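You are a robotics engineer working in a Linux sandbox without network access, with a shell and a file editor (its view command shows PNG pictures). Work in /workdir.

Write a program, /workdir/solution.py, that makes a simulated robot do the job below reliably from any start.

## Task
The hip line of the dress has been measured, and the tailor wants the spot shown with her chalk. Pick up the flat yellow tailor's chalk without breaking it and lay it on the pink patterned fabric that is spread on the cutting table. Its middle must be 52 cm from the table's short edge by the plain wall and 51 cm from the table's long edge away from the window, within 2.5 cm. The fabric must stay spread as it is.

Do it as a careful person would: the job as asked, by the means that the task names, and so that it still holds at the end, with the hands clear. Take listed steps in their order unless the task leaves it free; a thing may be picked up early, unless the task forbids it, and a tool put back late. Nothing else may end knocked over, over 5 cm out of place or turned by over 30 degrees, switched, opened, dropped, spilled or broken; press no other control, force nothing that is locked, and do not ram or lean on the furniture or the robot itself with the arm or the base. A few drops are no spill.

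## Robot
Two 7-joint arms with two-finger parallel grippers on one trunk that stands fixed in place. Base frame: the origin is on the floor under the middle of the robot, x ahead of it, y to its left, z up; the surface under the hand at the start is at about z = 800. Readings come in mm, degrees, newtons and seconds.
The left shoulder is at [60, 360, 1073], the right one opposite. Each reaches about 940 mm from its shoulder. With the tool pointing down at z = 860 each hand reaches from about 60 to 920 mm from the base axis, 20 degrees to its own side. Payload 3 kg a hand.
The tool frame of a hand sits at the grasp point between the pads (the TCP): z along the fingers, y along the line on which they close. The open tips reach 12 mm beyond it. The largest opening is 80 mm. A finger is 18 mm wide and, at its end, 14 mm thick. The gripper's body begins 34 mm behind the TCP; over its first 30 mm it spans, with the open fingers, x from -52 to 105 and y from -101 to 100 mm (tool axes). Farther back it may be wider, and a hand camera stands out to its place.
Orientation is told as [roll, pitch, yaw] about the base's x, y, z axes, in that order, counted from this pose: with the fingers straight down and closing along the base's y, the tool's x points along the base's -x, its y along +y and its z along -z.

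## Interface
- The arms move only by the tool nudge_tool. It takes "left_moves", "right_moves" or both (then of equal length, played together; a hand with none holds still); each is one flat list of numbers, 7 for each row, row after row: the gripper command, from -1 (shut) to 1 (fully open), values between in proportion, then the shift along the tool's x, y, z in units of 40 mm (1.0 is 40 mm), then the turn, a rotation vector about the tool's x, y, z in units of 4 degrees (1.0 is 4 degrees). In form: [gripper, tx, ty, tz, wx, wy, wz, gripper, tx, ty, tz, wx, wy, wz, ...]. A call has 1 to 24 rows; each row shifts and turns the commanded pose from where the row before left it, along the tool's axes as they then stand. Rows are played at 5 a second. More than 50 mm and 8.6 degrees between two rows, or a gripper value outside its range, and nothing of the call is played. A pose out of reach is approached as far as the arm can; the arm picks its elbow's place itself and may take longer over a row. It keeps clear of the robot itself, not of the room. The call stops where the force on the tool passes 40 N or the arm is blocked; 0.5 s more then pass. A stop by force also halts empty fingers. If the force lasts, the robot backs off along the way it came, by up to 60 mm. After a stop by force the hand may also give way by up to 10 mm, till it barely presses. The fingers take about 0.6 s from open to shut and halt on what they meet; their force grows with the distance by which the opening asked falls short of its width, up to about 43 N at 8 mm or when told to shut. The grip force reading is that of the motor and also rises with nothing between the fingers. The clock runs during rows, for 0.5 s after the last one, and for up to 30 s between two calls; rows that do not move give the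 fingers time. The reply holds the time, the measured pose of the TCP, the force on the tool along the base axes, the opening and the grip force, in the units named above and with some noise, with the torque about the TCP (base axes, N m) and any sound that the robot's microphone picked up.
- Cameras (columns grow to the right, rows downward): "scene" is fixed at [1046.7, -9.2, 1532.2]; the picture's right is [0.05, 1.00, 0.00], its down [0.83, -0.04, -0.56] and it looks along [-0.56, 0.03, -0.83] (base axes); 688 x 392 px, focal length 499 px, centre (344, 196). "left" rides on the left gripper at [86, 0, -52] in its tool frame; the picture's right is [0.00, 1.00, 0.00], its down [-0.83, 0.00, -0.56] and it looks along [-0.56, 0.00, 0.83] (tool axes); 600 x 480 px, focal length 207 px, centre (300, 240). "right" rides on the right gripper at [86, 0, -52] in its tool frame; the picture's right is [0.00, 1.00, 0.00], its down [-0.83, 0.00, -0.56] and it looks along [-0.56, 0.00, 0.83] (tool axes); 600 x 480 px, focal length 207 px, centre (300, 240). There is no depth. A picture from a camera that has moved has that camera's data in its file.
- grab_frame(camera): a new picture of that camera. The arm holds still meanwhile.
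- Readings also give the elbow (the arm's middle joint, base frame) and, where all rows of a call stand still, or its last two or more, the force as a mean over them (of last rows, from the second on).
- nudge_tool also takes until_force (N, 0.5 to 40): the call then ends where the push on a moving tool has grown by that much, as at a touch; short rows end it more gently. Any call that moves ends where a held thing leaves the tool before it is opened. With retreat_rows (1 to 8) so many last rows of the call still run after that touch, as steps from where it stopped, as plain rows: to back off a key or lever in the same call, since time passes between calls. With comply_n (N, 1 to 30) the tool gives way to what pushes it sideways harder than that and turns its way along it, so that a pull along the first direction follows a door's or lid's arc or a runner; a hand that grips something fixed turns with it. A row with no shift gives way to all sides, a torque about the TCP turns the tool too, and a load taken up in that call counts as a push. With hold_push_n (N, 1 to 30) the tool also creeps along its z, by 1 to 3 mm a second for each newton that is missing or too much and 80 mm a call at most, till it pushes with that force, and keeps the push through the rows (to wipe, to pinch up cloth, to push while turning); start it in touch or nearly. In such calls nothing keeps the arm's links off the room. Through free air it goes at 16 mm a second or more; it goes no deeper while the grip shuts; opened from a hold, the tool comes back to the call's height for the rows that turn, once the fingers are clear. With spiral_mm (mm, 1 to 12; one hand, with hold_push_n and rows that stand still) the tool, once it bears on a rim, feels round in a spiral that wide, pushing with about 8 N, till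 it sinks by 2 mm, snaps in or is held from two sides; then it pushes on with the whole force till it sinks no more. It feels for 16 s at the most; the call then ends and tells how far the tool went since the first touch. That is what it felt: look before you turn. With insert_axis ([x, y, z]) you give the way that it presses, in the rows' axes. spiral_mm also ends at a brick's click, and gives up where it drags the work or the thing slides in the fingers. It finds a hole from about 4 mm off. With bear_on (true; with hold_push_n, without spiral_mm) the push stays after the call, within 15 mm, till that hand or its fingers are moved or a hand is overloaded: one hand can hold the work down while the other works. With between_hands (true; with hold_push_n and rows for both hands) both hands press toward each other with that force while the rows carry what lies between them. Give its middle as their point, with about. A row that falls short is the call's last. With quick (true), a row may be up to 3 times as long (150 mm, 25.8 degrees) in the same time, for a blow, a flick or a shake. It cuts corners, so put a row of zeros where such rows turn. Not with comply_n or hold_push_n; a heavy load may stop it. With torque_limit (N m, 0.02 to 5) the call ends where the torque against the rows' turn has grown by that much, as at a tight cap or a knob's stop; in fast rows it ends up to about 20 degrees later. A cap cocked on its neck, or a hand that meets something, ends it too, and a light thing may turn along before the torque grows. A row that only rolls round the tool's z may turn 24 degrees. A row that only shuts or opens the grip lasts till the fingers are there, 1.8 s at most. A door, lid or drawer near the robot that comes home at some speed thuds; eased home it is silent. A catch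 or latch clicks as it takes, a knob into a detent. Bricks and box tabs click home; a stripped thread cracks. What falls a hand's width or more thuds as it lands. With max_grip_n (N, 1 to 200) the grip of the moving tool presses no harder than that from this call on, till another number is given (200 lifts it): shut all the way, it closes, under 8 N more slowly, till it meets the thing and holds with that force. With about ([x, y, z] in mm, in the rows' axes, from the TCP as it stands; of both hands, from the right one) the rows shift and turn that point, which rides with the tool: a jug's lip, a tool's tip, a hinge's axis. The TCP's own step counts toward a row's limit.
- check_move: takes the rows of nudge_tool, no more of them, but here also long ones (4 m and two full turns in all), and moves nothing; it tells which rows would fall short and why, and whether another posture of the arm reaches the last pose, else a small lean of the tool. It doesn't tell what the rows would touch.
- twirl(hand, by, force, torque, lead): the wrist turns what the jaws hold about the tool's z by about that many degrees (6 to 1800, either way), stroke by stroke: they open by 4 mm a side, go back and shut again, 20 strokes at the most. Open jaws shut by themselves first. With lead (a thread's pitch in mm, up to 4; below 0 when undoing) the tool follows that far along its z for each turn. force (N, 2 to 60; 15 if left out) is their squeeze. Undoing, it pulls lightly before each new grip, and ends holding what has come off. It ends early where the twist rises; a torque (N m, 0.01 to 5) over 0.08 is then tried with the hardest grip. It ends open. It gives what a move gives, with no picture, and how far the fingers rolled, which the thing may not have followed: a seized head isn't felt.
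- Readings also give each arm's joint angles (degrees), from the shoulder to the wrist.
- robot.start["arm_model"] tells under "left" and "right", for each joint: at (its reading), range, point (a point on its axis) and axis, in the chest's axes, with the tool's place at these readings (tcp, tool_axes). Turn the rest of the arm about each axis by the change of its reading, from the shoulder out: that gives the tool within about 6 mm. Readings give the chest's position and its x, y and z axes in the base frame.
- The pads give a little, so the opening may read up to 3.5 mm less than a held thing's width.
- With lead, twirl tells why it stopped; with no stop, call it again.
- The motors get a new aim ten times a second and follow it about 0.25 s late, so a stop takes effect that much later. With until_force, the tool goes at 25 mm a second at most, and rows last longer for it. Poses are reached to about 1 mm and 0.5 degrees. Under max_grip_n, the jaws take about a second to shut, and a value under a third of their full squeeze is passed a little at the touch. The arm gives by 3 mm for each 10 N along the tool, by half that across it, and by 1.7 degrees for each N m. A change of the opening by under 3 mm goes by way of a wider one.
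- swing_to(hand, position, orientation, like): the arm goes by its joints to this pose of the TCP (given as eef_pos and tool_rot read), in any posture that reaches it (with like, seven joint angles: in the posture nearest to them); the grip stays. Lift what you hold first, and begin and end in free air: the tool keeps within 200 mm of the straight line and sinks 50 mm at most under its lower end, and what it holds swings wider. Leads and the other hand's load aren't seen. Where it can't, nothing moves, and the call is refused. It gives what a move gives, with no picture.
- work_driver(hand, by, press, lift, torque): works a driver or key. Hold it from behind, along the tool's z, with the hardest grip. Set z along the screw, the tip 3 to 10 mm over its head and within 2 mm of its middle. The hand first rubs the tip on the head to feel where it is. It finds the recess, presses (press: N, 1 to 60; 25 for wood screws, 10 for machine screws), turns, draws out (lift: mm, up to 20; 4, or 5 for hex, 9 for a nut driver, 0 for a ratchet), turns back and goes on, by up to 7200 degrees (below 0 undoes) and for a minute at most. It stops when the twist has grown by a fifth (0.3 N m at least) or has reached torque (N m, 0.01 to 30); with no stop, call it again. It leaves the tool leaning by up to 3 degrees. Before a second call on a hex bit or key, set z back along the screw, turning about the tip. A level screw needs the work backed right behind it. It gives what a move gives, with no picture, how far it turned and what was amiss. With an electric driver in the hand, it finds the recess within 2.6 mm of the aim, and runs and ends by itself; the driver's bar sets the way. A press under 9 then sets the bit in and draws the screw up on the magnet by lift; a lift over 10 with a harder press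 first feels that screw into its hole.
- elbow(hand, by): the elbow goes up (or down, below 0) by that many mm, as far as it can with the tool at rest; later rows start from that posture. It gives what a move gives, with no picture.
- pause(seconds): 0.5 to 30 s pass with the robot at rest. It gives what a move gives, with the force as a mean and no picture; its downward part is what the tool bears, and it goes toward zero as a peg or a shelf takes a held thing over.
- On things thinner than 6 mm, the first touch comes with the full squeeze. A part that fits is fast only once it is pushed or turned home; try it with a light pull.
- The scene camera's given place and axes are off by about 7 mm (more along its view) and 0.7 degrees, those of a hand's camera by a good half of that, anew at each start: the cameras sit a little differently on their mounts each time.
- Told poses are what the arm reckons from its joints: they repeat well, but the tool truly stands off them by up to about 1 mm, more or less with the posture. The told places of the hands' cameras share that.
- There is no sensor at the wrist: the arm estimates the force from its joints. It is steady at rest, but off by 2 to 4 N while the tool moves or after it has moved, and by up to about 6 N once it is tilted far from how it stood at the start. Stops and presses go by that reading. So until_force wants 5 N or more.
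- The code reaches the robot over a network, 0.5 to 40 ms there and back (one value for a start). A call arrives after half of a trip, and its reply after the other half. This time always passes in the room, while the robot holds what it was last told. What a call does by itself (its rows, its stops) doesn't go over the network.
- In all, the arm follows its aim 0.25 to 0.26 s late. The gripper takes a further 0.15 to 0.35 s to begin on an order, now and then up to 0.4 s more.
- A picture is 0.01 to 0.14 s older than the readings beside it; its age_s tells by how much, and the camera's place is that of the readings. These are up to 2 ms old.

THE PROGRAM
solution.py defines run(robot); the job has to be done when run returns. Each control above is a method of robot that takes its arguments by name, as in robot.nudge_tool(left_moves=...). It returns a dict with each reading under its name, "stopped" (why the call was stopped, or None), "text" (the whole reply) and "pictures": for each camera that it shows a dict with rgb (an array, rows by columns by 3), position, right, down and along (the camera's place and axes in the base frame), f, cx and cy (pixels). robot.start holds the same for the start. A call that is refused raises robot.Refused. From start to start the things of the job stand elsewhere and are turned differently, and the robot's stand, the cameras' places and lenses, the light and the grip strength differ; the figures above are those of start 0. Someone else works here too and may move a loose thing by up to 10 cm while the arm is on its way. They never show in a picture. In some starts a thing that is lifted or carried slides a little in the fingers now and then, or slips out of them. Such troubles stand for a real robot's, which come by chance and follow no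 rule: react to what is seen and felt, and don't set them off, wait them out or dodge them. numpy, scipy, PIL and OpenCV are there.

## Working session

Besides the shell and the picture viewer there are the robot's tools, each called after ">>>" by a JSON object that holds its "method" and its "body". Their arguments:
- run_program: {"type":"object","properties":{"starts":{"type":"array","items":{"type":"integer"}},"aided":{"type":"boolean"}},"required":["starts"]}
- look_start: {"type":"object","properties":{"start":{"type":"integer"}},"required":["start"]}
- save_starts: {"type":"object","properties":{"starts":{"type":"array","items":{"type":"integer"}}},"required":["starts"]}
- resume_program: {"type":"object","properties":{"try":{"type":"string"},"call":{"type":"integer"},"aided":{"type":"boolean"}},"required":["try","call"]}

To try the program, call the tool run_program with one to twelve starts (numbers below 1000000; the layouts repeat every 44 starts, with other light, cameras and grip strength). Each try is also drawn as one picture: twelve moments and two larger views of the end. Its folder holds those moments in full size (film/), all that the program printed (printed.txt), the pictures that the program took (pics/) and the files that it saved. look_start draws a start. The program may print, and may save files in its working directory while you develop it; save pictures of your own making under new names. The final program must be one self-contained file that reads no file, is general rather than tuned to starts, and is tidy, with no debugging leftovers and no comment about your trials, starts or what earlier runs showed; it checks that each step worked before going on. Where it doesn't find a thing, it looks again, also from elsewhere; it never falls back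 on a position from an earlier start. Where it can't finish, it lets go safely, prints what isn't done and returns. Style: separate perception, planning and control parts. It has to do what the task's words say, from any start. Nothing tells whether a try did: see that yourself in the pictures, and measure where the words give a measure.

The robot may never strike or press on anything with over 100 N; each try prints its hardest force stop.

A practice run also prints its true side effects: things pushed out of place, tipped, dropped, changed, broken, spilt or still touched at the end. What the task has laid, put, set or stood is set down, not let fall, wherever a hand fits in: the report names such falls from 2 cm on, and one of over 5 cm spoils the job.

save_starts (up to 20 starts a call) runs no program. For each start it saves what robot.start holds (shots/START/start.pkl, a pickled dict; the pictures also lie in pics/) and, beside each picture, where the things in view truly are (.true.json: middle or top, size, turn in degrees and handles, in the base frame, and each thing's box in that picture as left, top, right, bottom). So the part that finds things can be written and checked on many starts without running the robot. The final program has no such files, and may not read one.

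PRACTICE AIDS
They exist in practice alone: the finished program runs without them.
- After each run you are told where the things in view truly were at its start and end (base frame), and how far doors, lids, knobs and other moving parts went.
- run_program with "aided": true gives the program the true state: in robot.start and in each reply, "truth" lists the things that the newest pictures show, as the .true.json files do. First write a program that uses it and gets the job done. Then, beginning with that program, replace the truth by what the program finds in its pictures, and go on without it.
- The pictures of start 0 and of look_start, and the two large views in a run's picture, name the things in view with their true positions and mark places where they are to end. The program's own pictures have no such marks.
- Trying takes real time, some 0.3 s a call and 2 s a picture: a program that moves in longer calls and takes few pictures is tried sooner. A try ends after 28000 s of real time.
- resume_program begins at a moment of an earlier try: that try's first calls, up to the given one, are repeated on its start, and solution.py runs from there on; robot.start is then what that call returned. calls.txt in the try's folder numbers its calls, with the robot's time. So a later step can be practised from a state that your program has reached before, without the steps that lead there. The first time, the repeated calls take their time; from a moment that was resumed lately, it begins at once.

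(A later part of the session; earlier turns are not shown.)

>>> {"method": "run_program", "body": {"starts": [612679,536763,551418,842867,21883,661701,76165,269665,908050,292132,180439]}}

```text
start 612679: the program ran to its end; ended at 52 s after 40 calls; force stops 0; side effects: none; picture: runs/028_start612679/film.png
truly, at the start (base frame, mm): yellow tailor chalk middle [655.0, -240.0, 805.0], turned -77.0 degrees; cutting table top [835.0, 218.0, 800.0], turned -90.0 degrees; green tape measure middle [556.0, -260.0, 802.0], its own corners [[517.0, -197.0, 800.0], [571.0, -168.0, 800.0], [553.0, -173.0, 800.0], [499.0, -203.0, 800.0]], 97% lying open; pattern weight middle [680.0, -330.0, 821.0], turned -90.0 degrees; pattern weight middle [700.0, -415.0, 820.0], turned -90.0 degrees; pattern weight middle [810.0, -400.0, 820.0], turned -90.0 degrees; pink wax print fabric middle [909.0, 91.0, 801.0], its own corners [[1187.0, -466.0, 800.0], [1187.0, 647.0, 800.0], [1185.0, 647.0, 801.0], [1185.0, -466.0, 801.0]], 50% lying open
truly, at the end (base frame, mm): yellow tailor chalk middle [746.0, 48.0, 805.0], turned -58.0 degrees; cutting table top [835.0, 218.0, 800.0], turned -90.0 degrees; pink wax print fabric middle [909.0, 91.0, 801.0], its own corners [[1187.0, -466.0, 800.0], [1187.0, 647.0, 800.0], [1185.0, 647.0, 801.0], [1185.0, -466.0, 801.0]], 50% lying open; green tape measure middle [556.0, -260.0, 802.0], its own corners [[517.0, -197.0, 800.0], [571.0, -168.0, 800.0], [553.0, -173.0, 800.0], [499.0, -203.0, 800.0]], 97% lying open; pattern weight middle [680.0, -330.0, 821.0], turned -90.0 degrees; curved ruler middle [777.0, 776.0, 801.0], turned -97.0 degrees; pattern weight middle [700.0, -415.0, 820.0], turned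 -90.0 degrees; pattern weight middle [810.0, -400.0, 820.0], turned -90.0 degrees
The spot is at x = 742, y = 49 mm.
The chalk lies on the fabric, 3 mm from the measured spot.

start 536763: the program ran to its end; ended at 50 s after 40 calls; force stops 0; side effects: none; picture: runs/028_start536763/film.png
truly, at the start (base frame, mm): yellow tailor chalk middle [643.0, 32.0, 805.0], turned 65.0 degrees; cutting table top [835.0, 218.0, 800.0], turned -90.0 degrees; pattern weight middle [680.0, -330.0, 821.0], turned -90.0 degrees; green tape measure middle [556.0, -260.0, 802.0], its own corners [[517.0, -197.0, 800.0], [571.0, -169.0, 800.0], [553.0, -173.0, 800.0], [499.0, -204.0, 800.0]], 97% lying open; pattern weight middle [700.0, -415.0, 820.0], turned -90.0 degrees; pattern weight middle [810.0, -400.0, 820.0], turned -90.0 degrees; pink wax print fabric middle [909.0, 90.0, 801.0], its own corners [[1187.0, -466.0, 800.0], [1187.0, 647.0, 800.0], [1185.0, 647.0, 801.0], [1185.0, -466.0, 801.0]], 50% lying open
truly, at the end (base frame, mm): yellow tailor chalk middle [740.0, 52.0, 805.0], turned 61.0 degrees; cutting table top [835.0, 218.0, 800.0], turned -90.0 degrees; pink wax print fabric middle [909.0, 90.0, 801.0], its own corners [[1187.0, -466.0, 800.0], [1187.0, 647.0, 800.0], [1185.0, 647.0, 801.0], [1185.0, -466.0, 801.0]], 50% lying open; green tape measure middle [556.0, -260.0, 802.0], its own corners [[517.0, -197.0, 800.0], [571.0, -169.0, 800.0], [553.0, -173.0, 800.0], [499.0, -204.0, 800.0]], 97% lying open; pattern weight middle [680.0, -330.0, 821.0], turned -90.0 degrees; curved ruler middle [777.0, 776.0, 801.0], turned -97.0 degrees; pattern weight middle [700.0, -415.0, 820.0], turned -90.0 degrees; pattern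 weight middle [810.0, -400.0, 820.0], turned -90.0 degrees
The spot is at x = 739, y = 49 mm.
The chalk lies on the fabric, 1 mm from the measured spot.

start 551418: the program ran to its end; ended at 56 s after 41 calls; force stops 0; side effects: none; picture: runs/028_start551418/film.png
truly, at the start (base frame, mm): yellow tailor chalk middle [797.0, -347.0, 805.0], turned -85.0 degrees; cutting table top [835.0, 168.0, 800.0], turned -90.0 degrees; green tape measure middle [556.0, -310.0, 802.0], its own corners [[517.0, -247.0, 800.0], [571.0, -219.0, 800.0], [553.0, -223.0, 800.0], [499.0, -254.0, 800.0]], 97% lying open; pattern weight middle [680.0, -380.0, 821.0], turned -90.0 degrees; pattern weight middle [700.0, -465.0, 820.0], turned -90.0 degrees; pattern weight middle [810.0, -450.0, 820.0], turned -90.0 degrees
truly, at the end (base frame, mm): yellow tailor chalk middle [740.0, -3.0, 805.0], turned -62.0 degrees; cutting table top [835.0, 168.0, 800.0], turned -90.0 degrees; pink wax print fabric middle [909.0, 40.0, 801.0], its own corners [[1187.0, -516.0, 800.0], [1187.0, 597.0, 800.0], [1185.0, 597.0, 801.0], [1185.0, -516.0, 801.0]], 50% lying open; green tape measure middle [556.0, -310.0, 802.0], its own corners [[517.0, -247.0, 800.0], [571.0, -219.0, 800.0], [553.0, -223.0, 800.0], [499.0, -254.0, 800.0]], 97% lying open; pattern weight middle [680.0, -380.0, 821.0], turned -90.0 degrees; curved ruler middle [777.0, 726.0, 801.0], turned -97.0 degrees; pattern weight middle [700.0, -465.0, 820.0], turned -90.0 degrees
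The spot is at x = 739, y = -0 mm.
The chalk lies on the fabric, 0 mm from the measured spot.

start 842867: the program ran to its end; ended at 55 s after 40 calls; force stops 0; side effects: none; picture: runs/028_start842867/film.png
truly, at the start (base frame, mm): yellow tailor chalk middle [680.0, -253.0, 805.0], turned -153.0 degrees; cutting table top [835.0, 218.0, 800.0], turned -90.0 degrees; green tape measure middle [556.0, -260.0, 802.0], its own corners [[517.0, -197.0, 800.0], [571.0, -169.0, 800.0], [553.0, -173.0, 800.0], [499.0, -204.0, 800.0]], 97% lying open; pattern weight middle [680.0, -330.0, 821.0], turned -90.0 degrees; pattern weight middle [700.0, -415.0, 820.0], turned -90.0 degrees; pattern weight middle [810.0, -400.0, 820.0], turned -90.0 degrees; pink wax print fabric middle [909.0, 90.0, 801.0], its own corners [[1187.0, -466.0, 800.0], [1187.0, 647.0, 800.0], [1185.0, 647.0, 801.0], [1185.0, -466.0, 801.0]], 50% lying open
truly, at the end (base frame, mm): yellow tailor chalk middle [743.0, 46.0, 805.0], turned -62.0 degrees; cutting table top [835.0, 218.0, 800.0], turned -90.0 degrees; pink wax print fabric middle [909.0, 90.0, 801.0], its own corners [[1187.0, -466.0, 800.0], [1187.0, 647.0, 800.0], [1185.0, 647.0, 801.0], [1185.0, -466.0, 801.0]], 50% lying open; green tape measure middle [556.0, -260.0, 802.0], its own corners [[517.0, -197.0, 800.0], [571.0, -169.0, 800.0], [553.0, -173.0, 800.0], [499.0, -204.0, 800.0]], 97% lying open; pattern weight middle [680.0, -330.0, 821.0], turned -90.0 degrees; curved ruler middle [777.0, 776.0, 801.0], turned -97.0 degrees; pattern weight middle [700.0, -415.0, 820.0], turned -90.0 degrees; pattern weight middle [810.0, -400.0, 820.0], turned -90.0 degrees
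The spot is at x = 738, y = 49 mm.
The chalk lies on the fabric, 2 mm from the measured spot.

start 21883: the program ran to its end; ended at 49 s after 40 calls; force stops 0; side effects: none; picture: runs/028_start21883/film.png
truly, at the start (base frame, mm): yellow tailor chalk middle [715.0, -51.0, 805.0], turned -135.0 degrees; cutting table top [885.0, 218.0, 800.0], turned -90.0 degrees; green tape measure middle [606.0, -260.0, 802.0], its own corners [[567.0, -197.0, 800.0], [621.0, -169.0, 800.0], [603.0, -173.0, 800.0], [549.0, -204.0, 800.0]], 97% lying open; pattern weight middle [730.0, -330.0, 821.0], turned -90.0 degrees; pattern weight middle [750.0, -415.0, 820.0], turned -90.0 degrees; pattern weight middle [860.0, -400.0, 820.0], turned -90.0 degrees
truly, at the end (base frame, mm): yellow tailor chalk middle [789.0, 45.0, 805.0], turned -121.0 degrees; cutting table top [885.0, 218.0, 800.0], turned -90.0 degrees; pink wax print fabric middle [959.0, 90.0, 801.0], its own corners [[1237.0, -466.0, 800.0], [1237.0, 647.0, 800.0], [1235.0, 647.0, 801.0], [1235.0, -466.0, 801.0]], 50% lying open; green tape measure middle [606.0, -260.0, 802.0], its own corners [[567.0, -197.0, 800.0], [621.0, -169.0, 800.0], [603.0, -173.0, 800.0], [549.0, -204.0, 800.0]], 97% lying open; pattern weight middle [730.0, -330.0, 821.0], turned -90.0 degrees; pattern weight middle [750.0, -415.0, 820.0], turned -90.0 degrees; pattern weight middle [860.0, -400.0, 820.0], turned -90.0 degrees
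The spot is at x = 789, y = 48 mm.
The chalk lies on the fabric, 1 mm from the measured spot.

start 661701: the program ran to its end; ended at 56 s after 41 calls; force stops 0; side effects: none; picture: runs/028_start661701/film.png
truly, at the start (base frame, mm): yellow tailor chalk middle [896.0, -262.0, 805.0], turned -80.0 degrees; cutting table top [885.0, 218.0, 800.0], turned -90.0 degrees; green tape measure middle [606.0, -260.0, 802.0], its own corners [[567.0, -197.0, 800.0], [621.0, -168.0, 800.0], [603.0, -173.0, 800.0], [549.0, -203.0, 800.0]], 97% lying open; pattern weight middle [730.0, -330.0, 821.0], turned -90.0 degrees; pattern weight middle [750.0, -415.0, 820.0], turned -90.0 degrees; pattern weight middle [860.0, -400.0, 820.0], turned -90.0 degrees; pink wax print fabric middle [959.0, 90.0, 801.0], its own corners [[1237.0, -466.0, 800.0], [1237.0, 647.0, 800.0], [1235.0, 647.0, 801.0], [1235.0, -466.0, 801.0]], 50% lying open
truly, at the end (base frame, mm): yellow tailor chalk middle [792.0, 47.0, 805.0], turned -60.0 degrees; cutting table top [885.0, 218.0, 800.0], turned -90.0 degrees; pink wax print fabric middle [959.0, 90.0, 801.0], its own corners [[1237.0, -466.0, 800.0], [1237.0, 647.0, 800.0], [1235.0, 647.0, 801.0], [1235.0, -466.0, 801.0]], 50% lying open; green tape measure middle [606.0, -260.0, 802.0], its own corners [[567.0, -197.0, 800.0], [621.0, -168.0, 800.0], [603.0, -173.0, 800.0], [549.0, -203.0, 800.0]], 97% lying open; pattern weight middle [730.0, -330.0, 821.0], turned -90.0 degrees; pattern weight middle [750.0, -415.0, 820.0], turned -90.0 degrees; pattern weight middle [860.0, -400.0, 820.0], turned -90.0 degrees
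truly, parts that move: light switch turns from -6 (shut) to 6 (open) degrees: 6 at the start, 6 to 6 on the way, 6 at the end
The spot is at x = 790, y = 48 mm.
The chalk lies on the fabric, 2 mm from the measured spot.

start 76165: the program ran to its end; ended at 51 s after 40 calls; force stops 0; side effects: none; picture: runs/028_start76165/film.png
truly, at the start (base frame, mm): yellow tailor chalk middle [733.0, -159.0, 805.0], turned -107.0 degrees; cutting table top [835.0, 218.0, 800.0], turned -90.0 degrees; green tape measure middle [556.0, -260.0, 802.0], its own corners [[517.0, -197.0, 800.0], [571.0, -169.0, 800.0], [553.0, -173.0, 800.0], [499.0, -204.0, 800.0]], 97% lying open; pattern weight middle [680.0, -330.0, 821.0], turned -90.0 degrees; pattern weight middle [700.0, -415.0, 820.0], turned -90.0 degrees; pink wax print fabric middle [909.0, 90.0, 801.0], its own corners [[1187.0, -466.0, 800.0], [1187.0, 647.0, 800.0], [1185.0, 647.0, 801.0], [1185.0, -466.0, 801.0]], 50% lying open; pattern weight middle [810.0, -400.0, 820.0], turned -90.0 degrees
truly, at the end (base frame, mm): yellow tailor chalk middle [746.0, 46.0, 805.0], turned -62.0 degrees; cutting table top [835.0, 218.0, 800.0], turned -90.0 degrees; pink wax print fabric middle [909.0, 90.0, 801.0], its own corners [[1187.0, -466.0, 800.0], [1186.0, 646.0, 800.0], [1184.0, 646.0, 801.0], [1185.0, -466.0, 801.0]], 50% lying open; green tape measure middle [556.0, -260.0, 802.0], its own corners [[517.0, -197.0, 800.0], [571.0, -169.0, 800.0], [553.0, -173.0, 800.0], [499.0, -204.0, 800.0]], 97% lying open; pattern weight middle [680.0, -330.0, 821.0], turned -90.0 degrees; curved ruler middle [777.0, 776.0, 801.0], turned -97.0 degrees; pattern weight middle [700.0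, -415.0, 820.0], turned -90.0 degrees; pattern weight middle [810.0, -400.0, 820.0], turned -90.0 degrees
The spot is at x = 743, y = 48 mm.
The chalk lies on the fabric, 4 mm from the measured spot.

start 269665: the program ran to its end; ended at 50 s after 40 calls; force stops 0; side effects: none; picture: runs/028_start269665/film.png
truly, at the start (base frame, mm): yellow tailor chalk middle [689.0, -146.0, 805.0], turned -69.0 degrees; cutting table top [835.0, 218.0, 800.0], turned -90.0 degrees; green tape measure middle [556.0, -260.0, 802.0], its own corners [[517.0, -197.0, 800.0], [571.0, -169.0, 800.0], [553.0, -173.0, 800.0], [499.0, -204.0, 800.0]], 97% lying open; pattern weight middle [680.0, -330.0, 821.0], turned -90.0 degrees; pattern weight middle [700.0, -415.0, 820.0], turned -90.0 degrees; pink wax print fabric middle [909.0, 90.0, 801.0], its own corners [[1187.0, -466.0, 800.0], [1187.0, 647.0, 800.0], [1185.0, 647.0, 801.0], [1185.0, -466.0, 801.0]], 50% lying open; pattern weight middle [810.0, -400.0, 820.0], turned -90.0 degrees
truly, at the end (base frame, mm): yellow tailor chalk middle [741.0, 46.0, 805.0], turned -60.0 degrees; cutting table top [835.0, 218.0, 800.0], turned -90.0 degrees; pink wax print fabric middle [909.0, 90.0, 801.0], its own corners [[1187.0, -466.0, 800.0], [1187.0, 647.0, 800.0], [1185.0, 647.0, 801.0], [1185.0, -466.0, 801.0]], 50% lying open; green tape measure middle [556.0, -260.0, 802.0], its own corners [[517.0, -197.0, 800.0], [571.0, -169.0, 800.0], [553.0, -173.0, 800.0], [499.0, -204.0, 800.0]], 97% lying open; pattern weight middle [680.0, -330.0, 821.0], turned -90.0 degrees; curved ruler middle [777.0, 776.0, 801.0], turned -97.0 degrees
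The spot is at x = 737, y = 49 mm.
The chalk lies on the fabric, 2 mm from the measured spot.

start 908050: the program ran to its end; ended at 51 s after 40 calls; force stops 0; side effects: none; picture: runs/028_start908050/film.png
truly, at the start (base frame, mm): yellow tailor chalk middle [772.0, -104.0, 806.0], turned -64.0 degrees; cutting table top [885.0, 168.0, 800.0], turned -90.0 degrees; green tape measure middle [606.0, -310.0, 802.0], its own corners [[567.0, -247.0, 800.0], [621.0, -219.0, 800.0], [603.0, -223.0, 800.0], [549.0, -254.0, 800.0]], 97% lying open; pattern weight middle [730.0, -380.0, 821.0], turned -90.0 degrees; pattern weight middle [750.0, -465.0, 820.0], turned -90.0 degrees; pink wax print fabric middle [959.0, 40.0, 801.0], its own corners [[1237.0, -516.0, 800.0], [1237.0, 597.0, 800.0], [1235.0, 597.0, 801.0], [1235.0, -516.0, 801.0]], 50% lying open
truly, at the end (base frame, mm): yellow tailor chalk middle [788.0, -1.0, 805.0], turned -63.0 degrees; cutting table top [885.0, 168.0, 800.0], turned -90.0 degrees; pink wax print fabric middle [959.0, 40.0, 801.0], its own corners [[1237.0, -516.0, 800.0], [1237.0, 597.0, 800.0], [1234.0, 597.0, 801.0], [1235.0, -516.0, 801.0]], 50% lying open; green tape measure middle [606.0, -310.0, 802.0], its own corners [[567.0, -247.0, 800.0], [621.0, -219.0, 800.0], [603.0, -223.0, 800.0], [549.0, -254.0, 800.0]], 97% lying open; pattern weight middle [730.0, -380.0, 821.0], turned -90.0 degrees; curved ruler middle [827.0, 726.0, 801.0], turned -97.0 degrees; pattern weight middle [750.0, -465.0, 820.0], turned -90.0 degrees
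The spot is at x = 789, y = 1 mm.
The chalk lies on the fabric, 1 mm from the measured spot.

start 292132: the program ran to its end; ended at 103 s after 76 calls; force stops 0; side effects: none; picture: runs/028_start292132/film.png
truly, at the start (base frame, mm): yellow tailor chalk middle [784.0, -119.0, 805.0], turned -35.0 degrees; cutting table top [935.0, 218.0, 800.0], turned -90.0 degrees; green tape measure middle [656.0, -260.0, 802.0], its own corners [[617.0, -197.0, 800.0], [671.0, -169.0, 800.0], [653.0, -173.0, 800.0], [599.0, -204.0, 800.0]], 97% lying open; pattern weight middle [780.0, -330.0, 821.0], turned -90.0 degrees; pattern weight middle [800.0, -415.0, 820.0], turned -90.0 degrees; pink wax print fabric middle [1009.0, 90.0, 801.0], its own corners [[1287.0, -466.0, 800.0], [1287.0, 647.0, 800.0], [1285.0, 647.0, 801.0], [1285.0, -466.0, 801.0]], 50% lying open
truly, at the end (base frame, mm): yellow tailor chalk middle [839.0, 47.0, 805.0], turned -51.0 degrees; cutting table top [935.0, 218.0, 800.0], turned -90.0 degrees; green tape measure middle [656.0, -260.0, 802.0], its own corners [[617.0, -197.0, 800.0], [671.0, -169.0, 800.0], [653.0, -173.0, 800.0], [599.0, -204.0, 800.0]], 97% lying open; pink wax print fabric middle [1009.0, 90.0, 801.0], its own corners [[1287.0, -466.0, 800.0], [1287.0, 647.0, 800.0], [1285.0, 647.0, 801.0], [1285.0, -466.0, 801.0]], 50% lying open; pattern weight middle [780.0, -330.0, 821.0], turned -90.0 degrees; pattern weight middle [800.0, -415.0, 820.0], turned -90.0 degrees; pattern weight middle [910.0, -400.0, 820.0], turned -90.0 degrees
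The spot is at x = 838, y = 50 mm.
Looking again: the chalk slipped out of the fingers
The chalk lies on the fabric, 1 mm from the measured spot.

start 180439: the program ran to its end; ended at 54 s after 40 calls; force stops 0; side effects: none; picture: runs/028_start180439/film.png
truly, at the start (base frame, mm): yellow tailor chalk middle [752.0, -137.0, 805.0], turned -84.0 degrees; cutting table top [885.0, 218.0, 800.0], turned -90.0 degrees; green tape measure middle [606.0, -260.0, 802.0], its own corners [[567.0, -197.0, 800.0], [621.0, -168.0, 800.0], [603.0, -173.0, 800.0], [549.0, -203.0, 800.0]], 97% lying open; pattern weight middle [730.0, -330.0, 821.0], turned -90.0 degrees; pattern weight middle [750.0, -415.0, 820.0], turned -90.0 degrees; pink wax print fabric middle [959.0, 91.0, 801.0], its own corners [[1237.0, -466.0, 800.0], [1237.0, 647.0, 800.0], [1235.0, 647.0, 801.0], [1235.0, -466.0, 801.0]], 50% lying open; pattern weight middle [860.0, -400.0, 820.0], turned -90.0 degrees
truly, at the end (base frame, mm): yellow tailor chalk middle [793.0, 45.0, 805.0], turned -60.0 degrees; cutting table top [885.0, 218.0, 800.0], turned -90.0 degrees; pink wax print fabric middle [959.0, 90.0, 801.0], its own corners [[1237.0, -466.0, 800.0], [1236.0, 647.0, 800.0], [1234.0, 647.0, 801.0], [1235.0, -466.0, 801.0]], 50% lying open; green tape measure middle [606.0, -260.0, 802.0], its own corners [[567.0, -197.0, 800.0], [621.0, -168.0, 800.0], [603.0, -173.0, 800.0], [549.0, -203.0, 800.0]], 97% lying open; pattern weight middle [730.0, -330.0, 821.0], turned -90.0 degrees; pattern weight middle [750.0, -415.0, 820.0], turned -90.0 degrees; pattern weight middle [860.0, -400.0, 820.0], turned -90.0 degrees
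The spot is at x = 791, y = 48 mm.
The chalk lies on the fabric, 2 mm from the measured spot.
```

```bash
cd /workdir && md5sum solution.py runs/028_start180439/solution.py && echo "tries: $(ls -d runs/02[5-8]_* | wc -l)"; grep -c slipped runs/02[5-8]_*/printed.txt | grep -v ":0"; cat runs/02[5-8]_*/printed.txt | grep -v "The spot is" | sed 's/[0-9]\+ mm/N mm/' | sort | uniq -c; grep -n "DBG\|EXTRA\|truth\|open(\|pickle" solution.py
```

```text
46bd2c3d0bcb95f66885b67ad54ffacc  solution.py
46bd2c3d0bcb95f66885b67ad54ffacc  runs/028_start180439/solution.py
tries: 44
runs/026_start455666/printed.txt:2
runs/026_start464076/printed.txt:1
runs/027_start800434/printed.txt:1
runs/027_start90982/printed.txt:1
runs/028_start292132/printed.txt:1
      6 Looking again: the chalk slipped out of the fingers
      1 Looking again: the fingers are off the chalk's middle
     44 The chalk lies on the fabric, N mm from the measured spot.
```

View /workdir/runs/028_start292132/film.png

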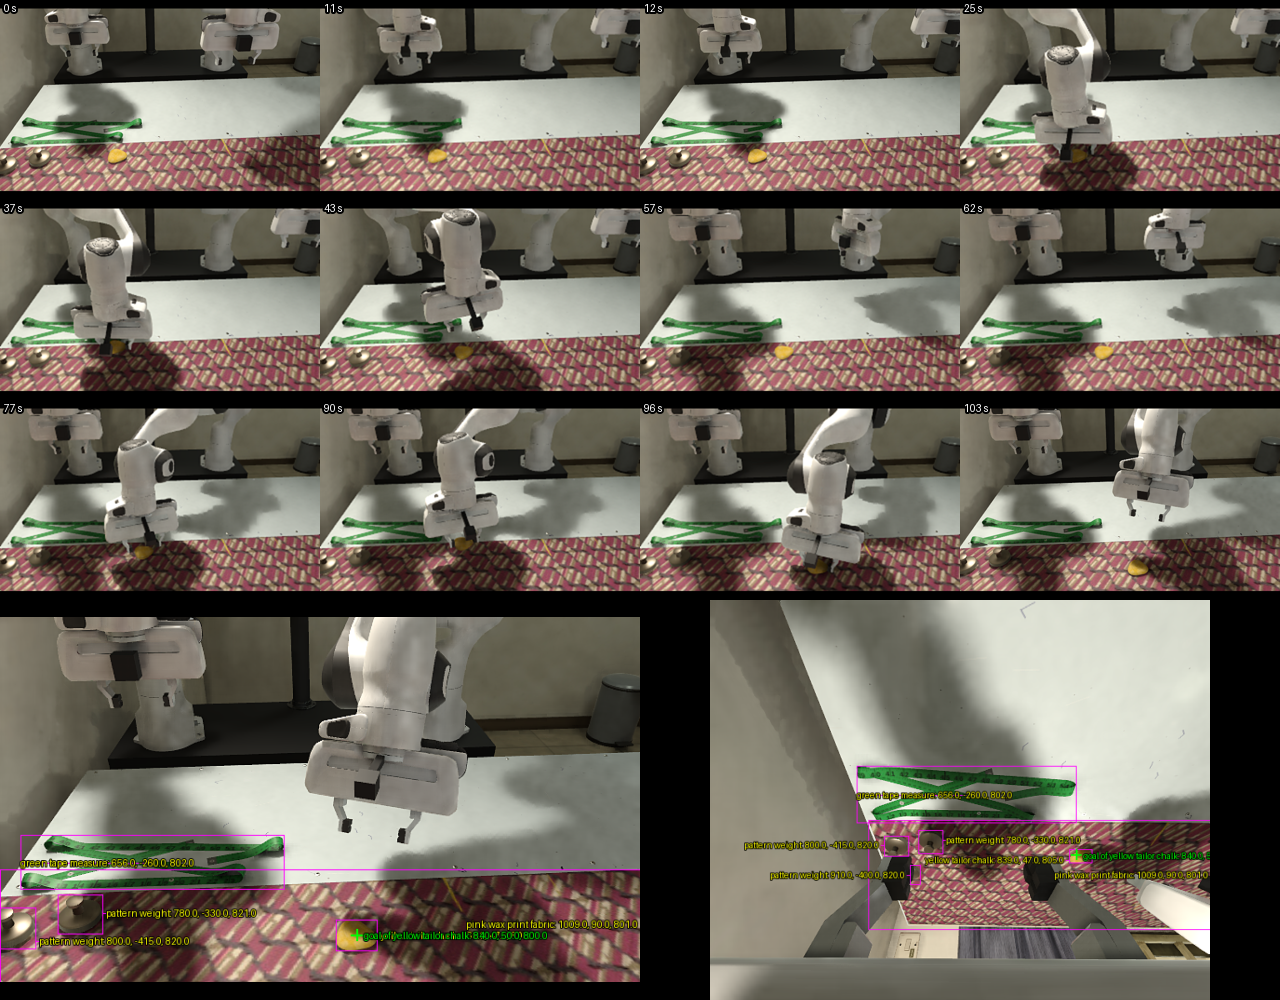

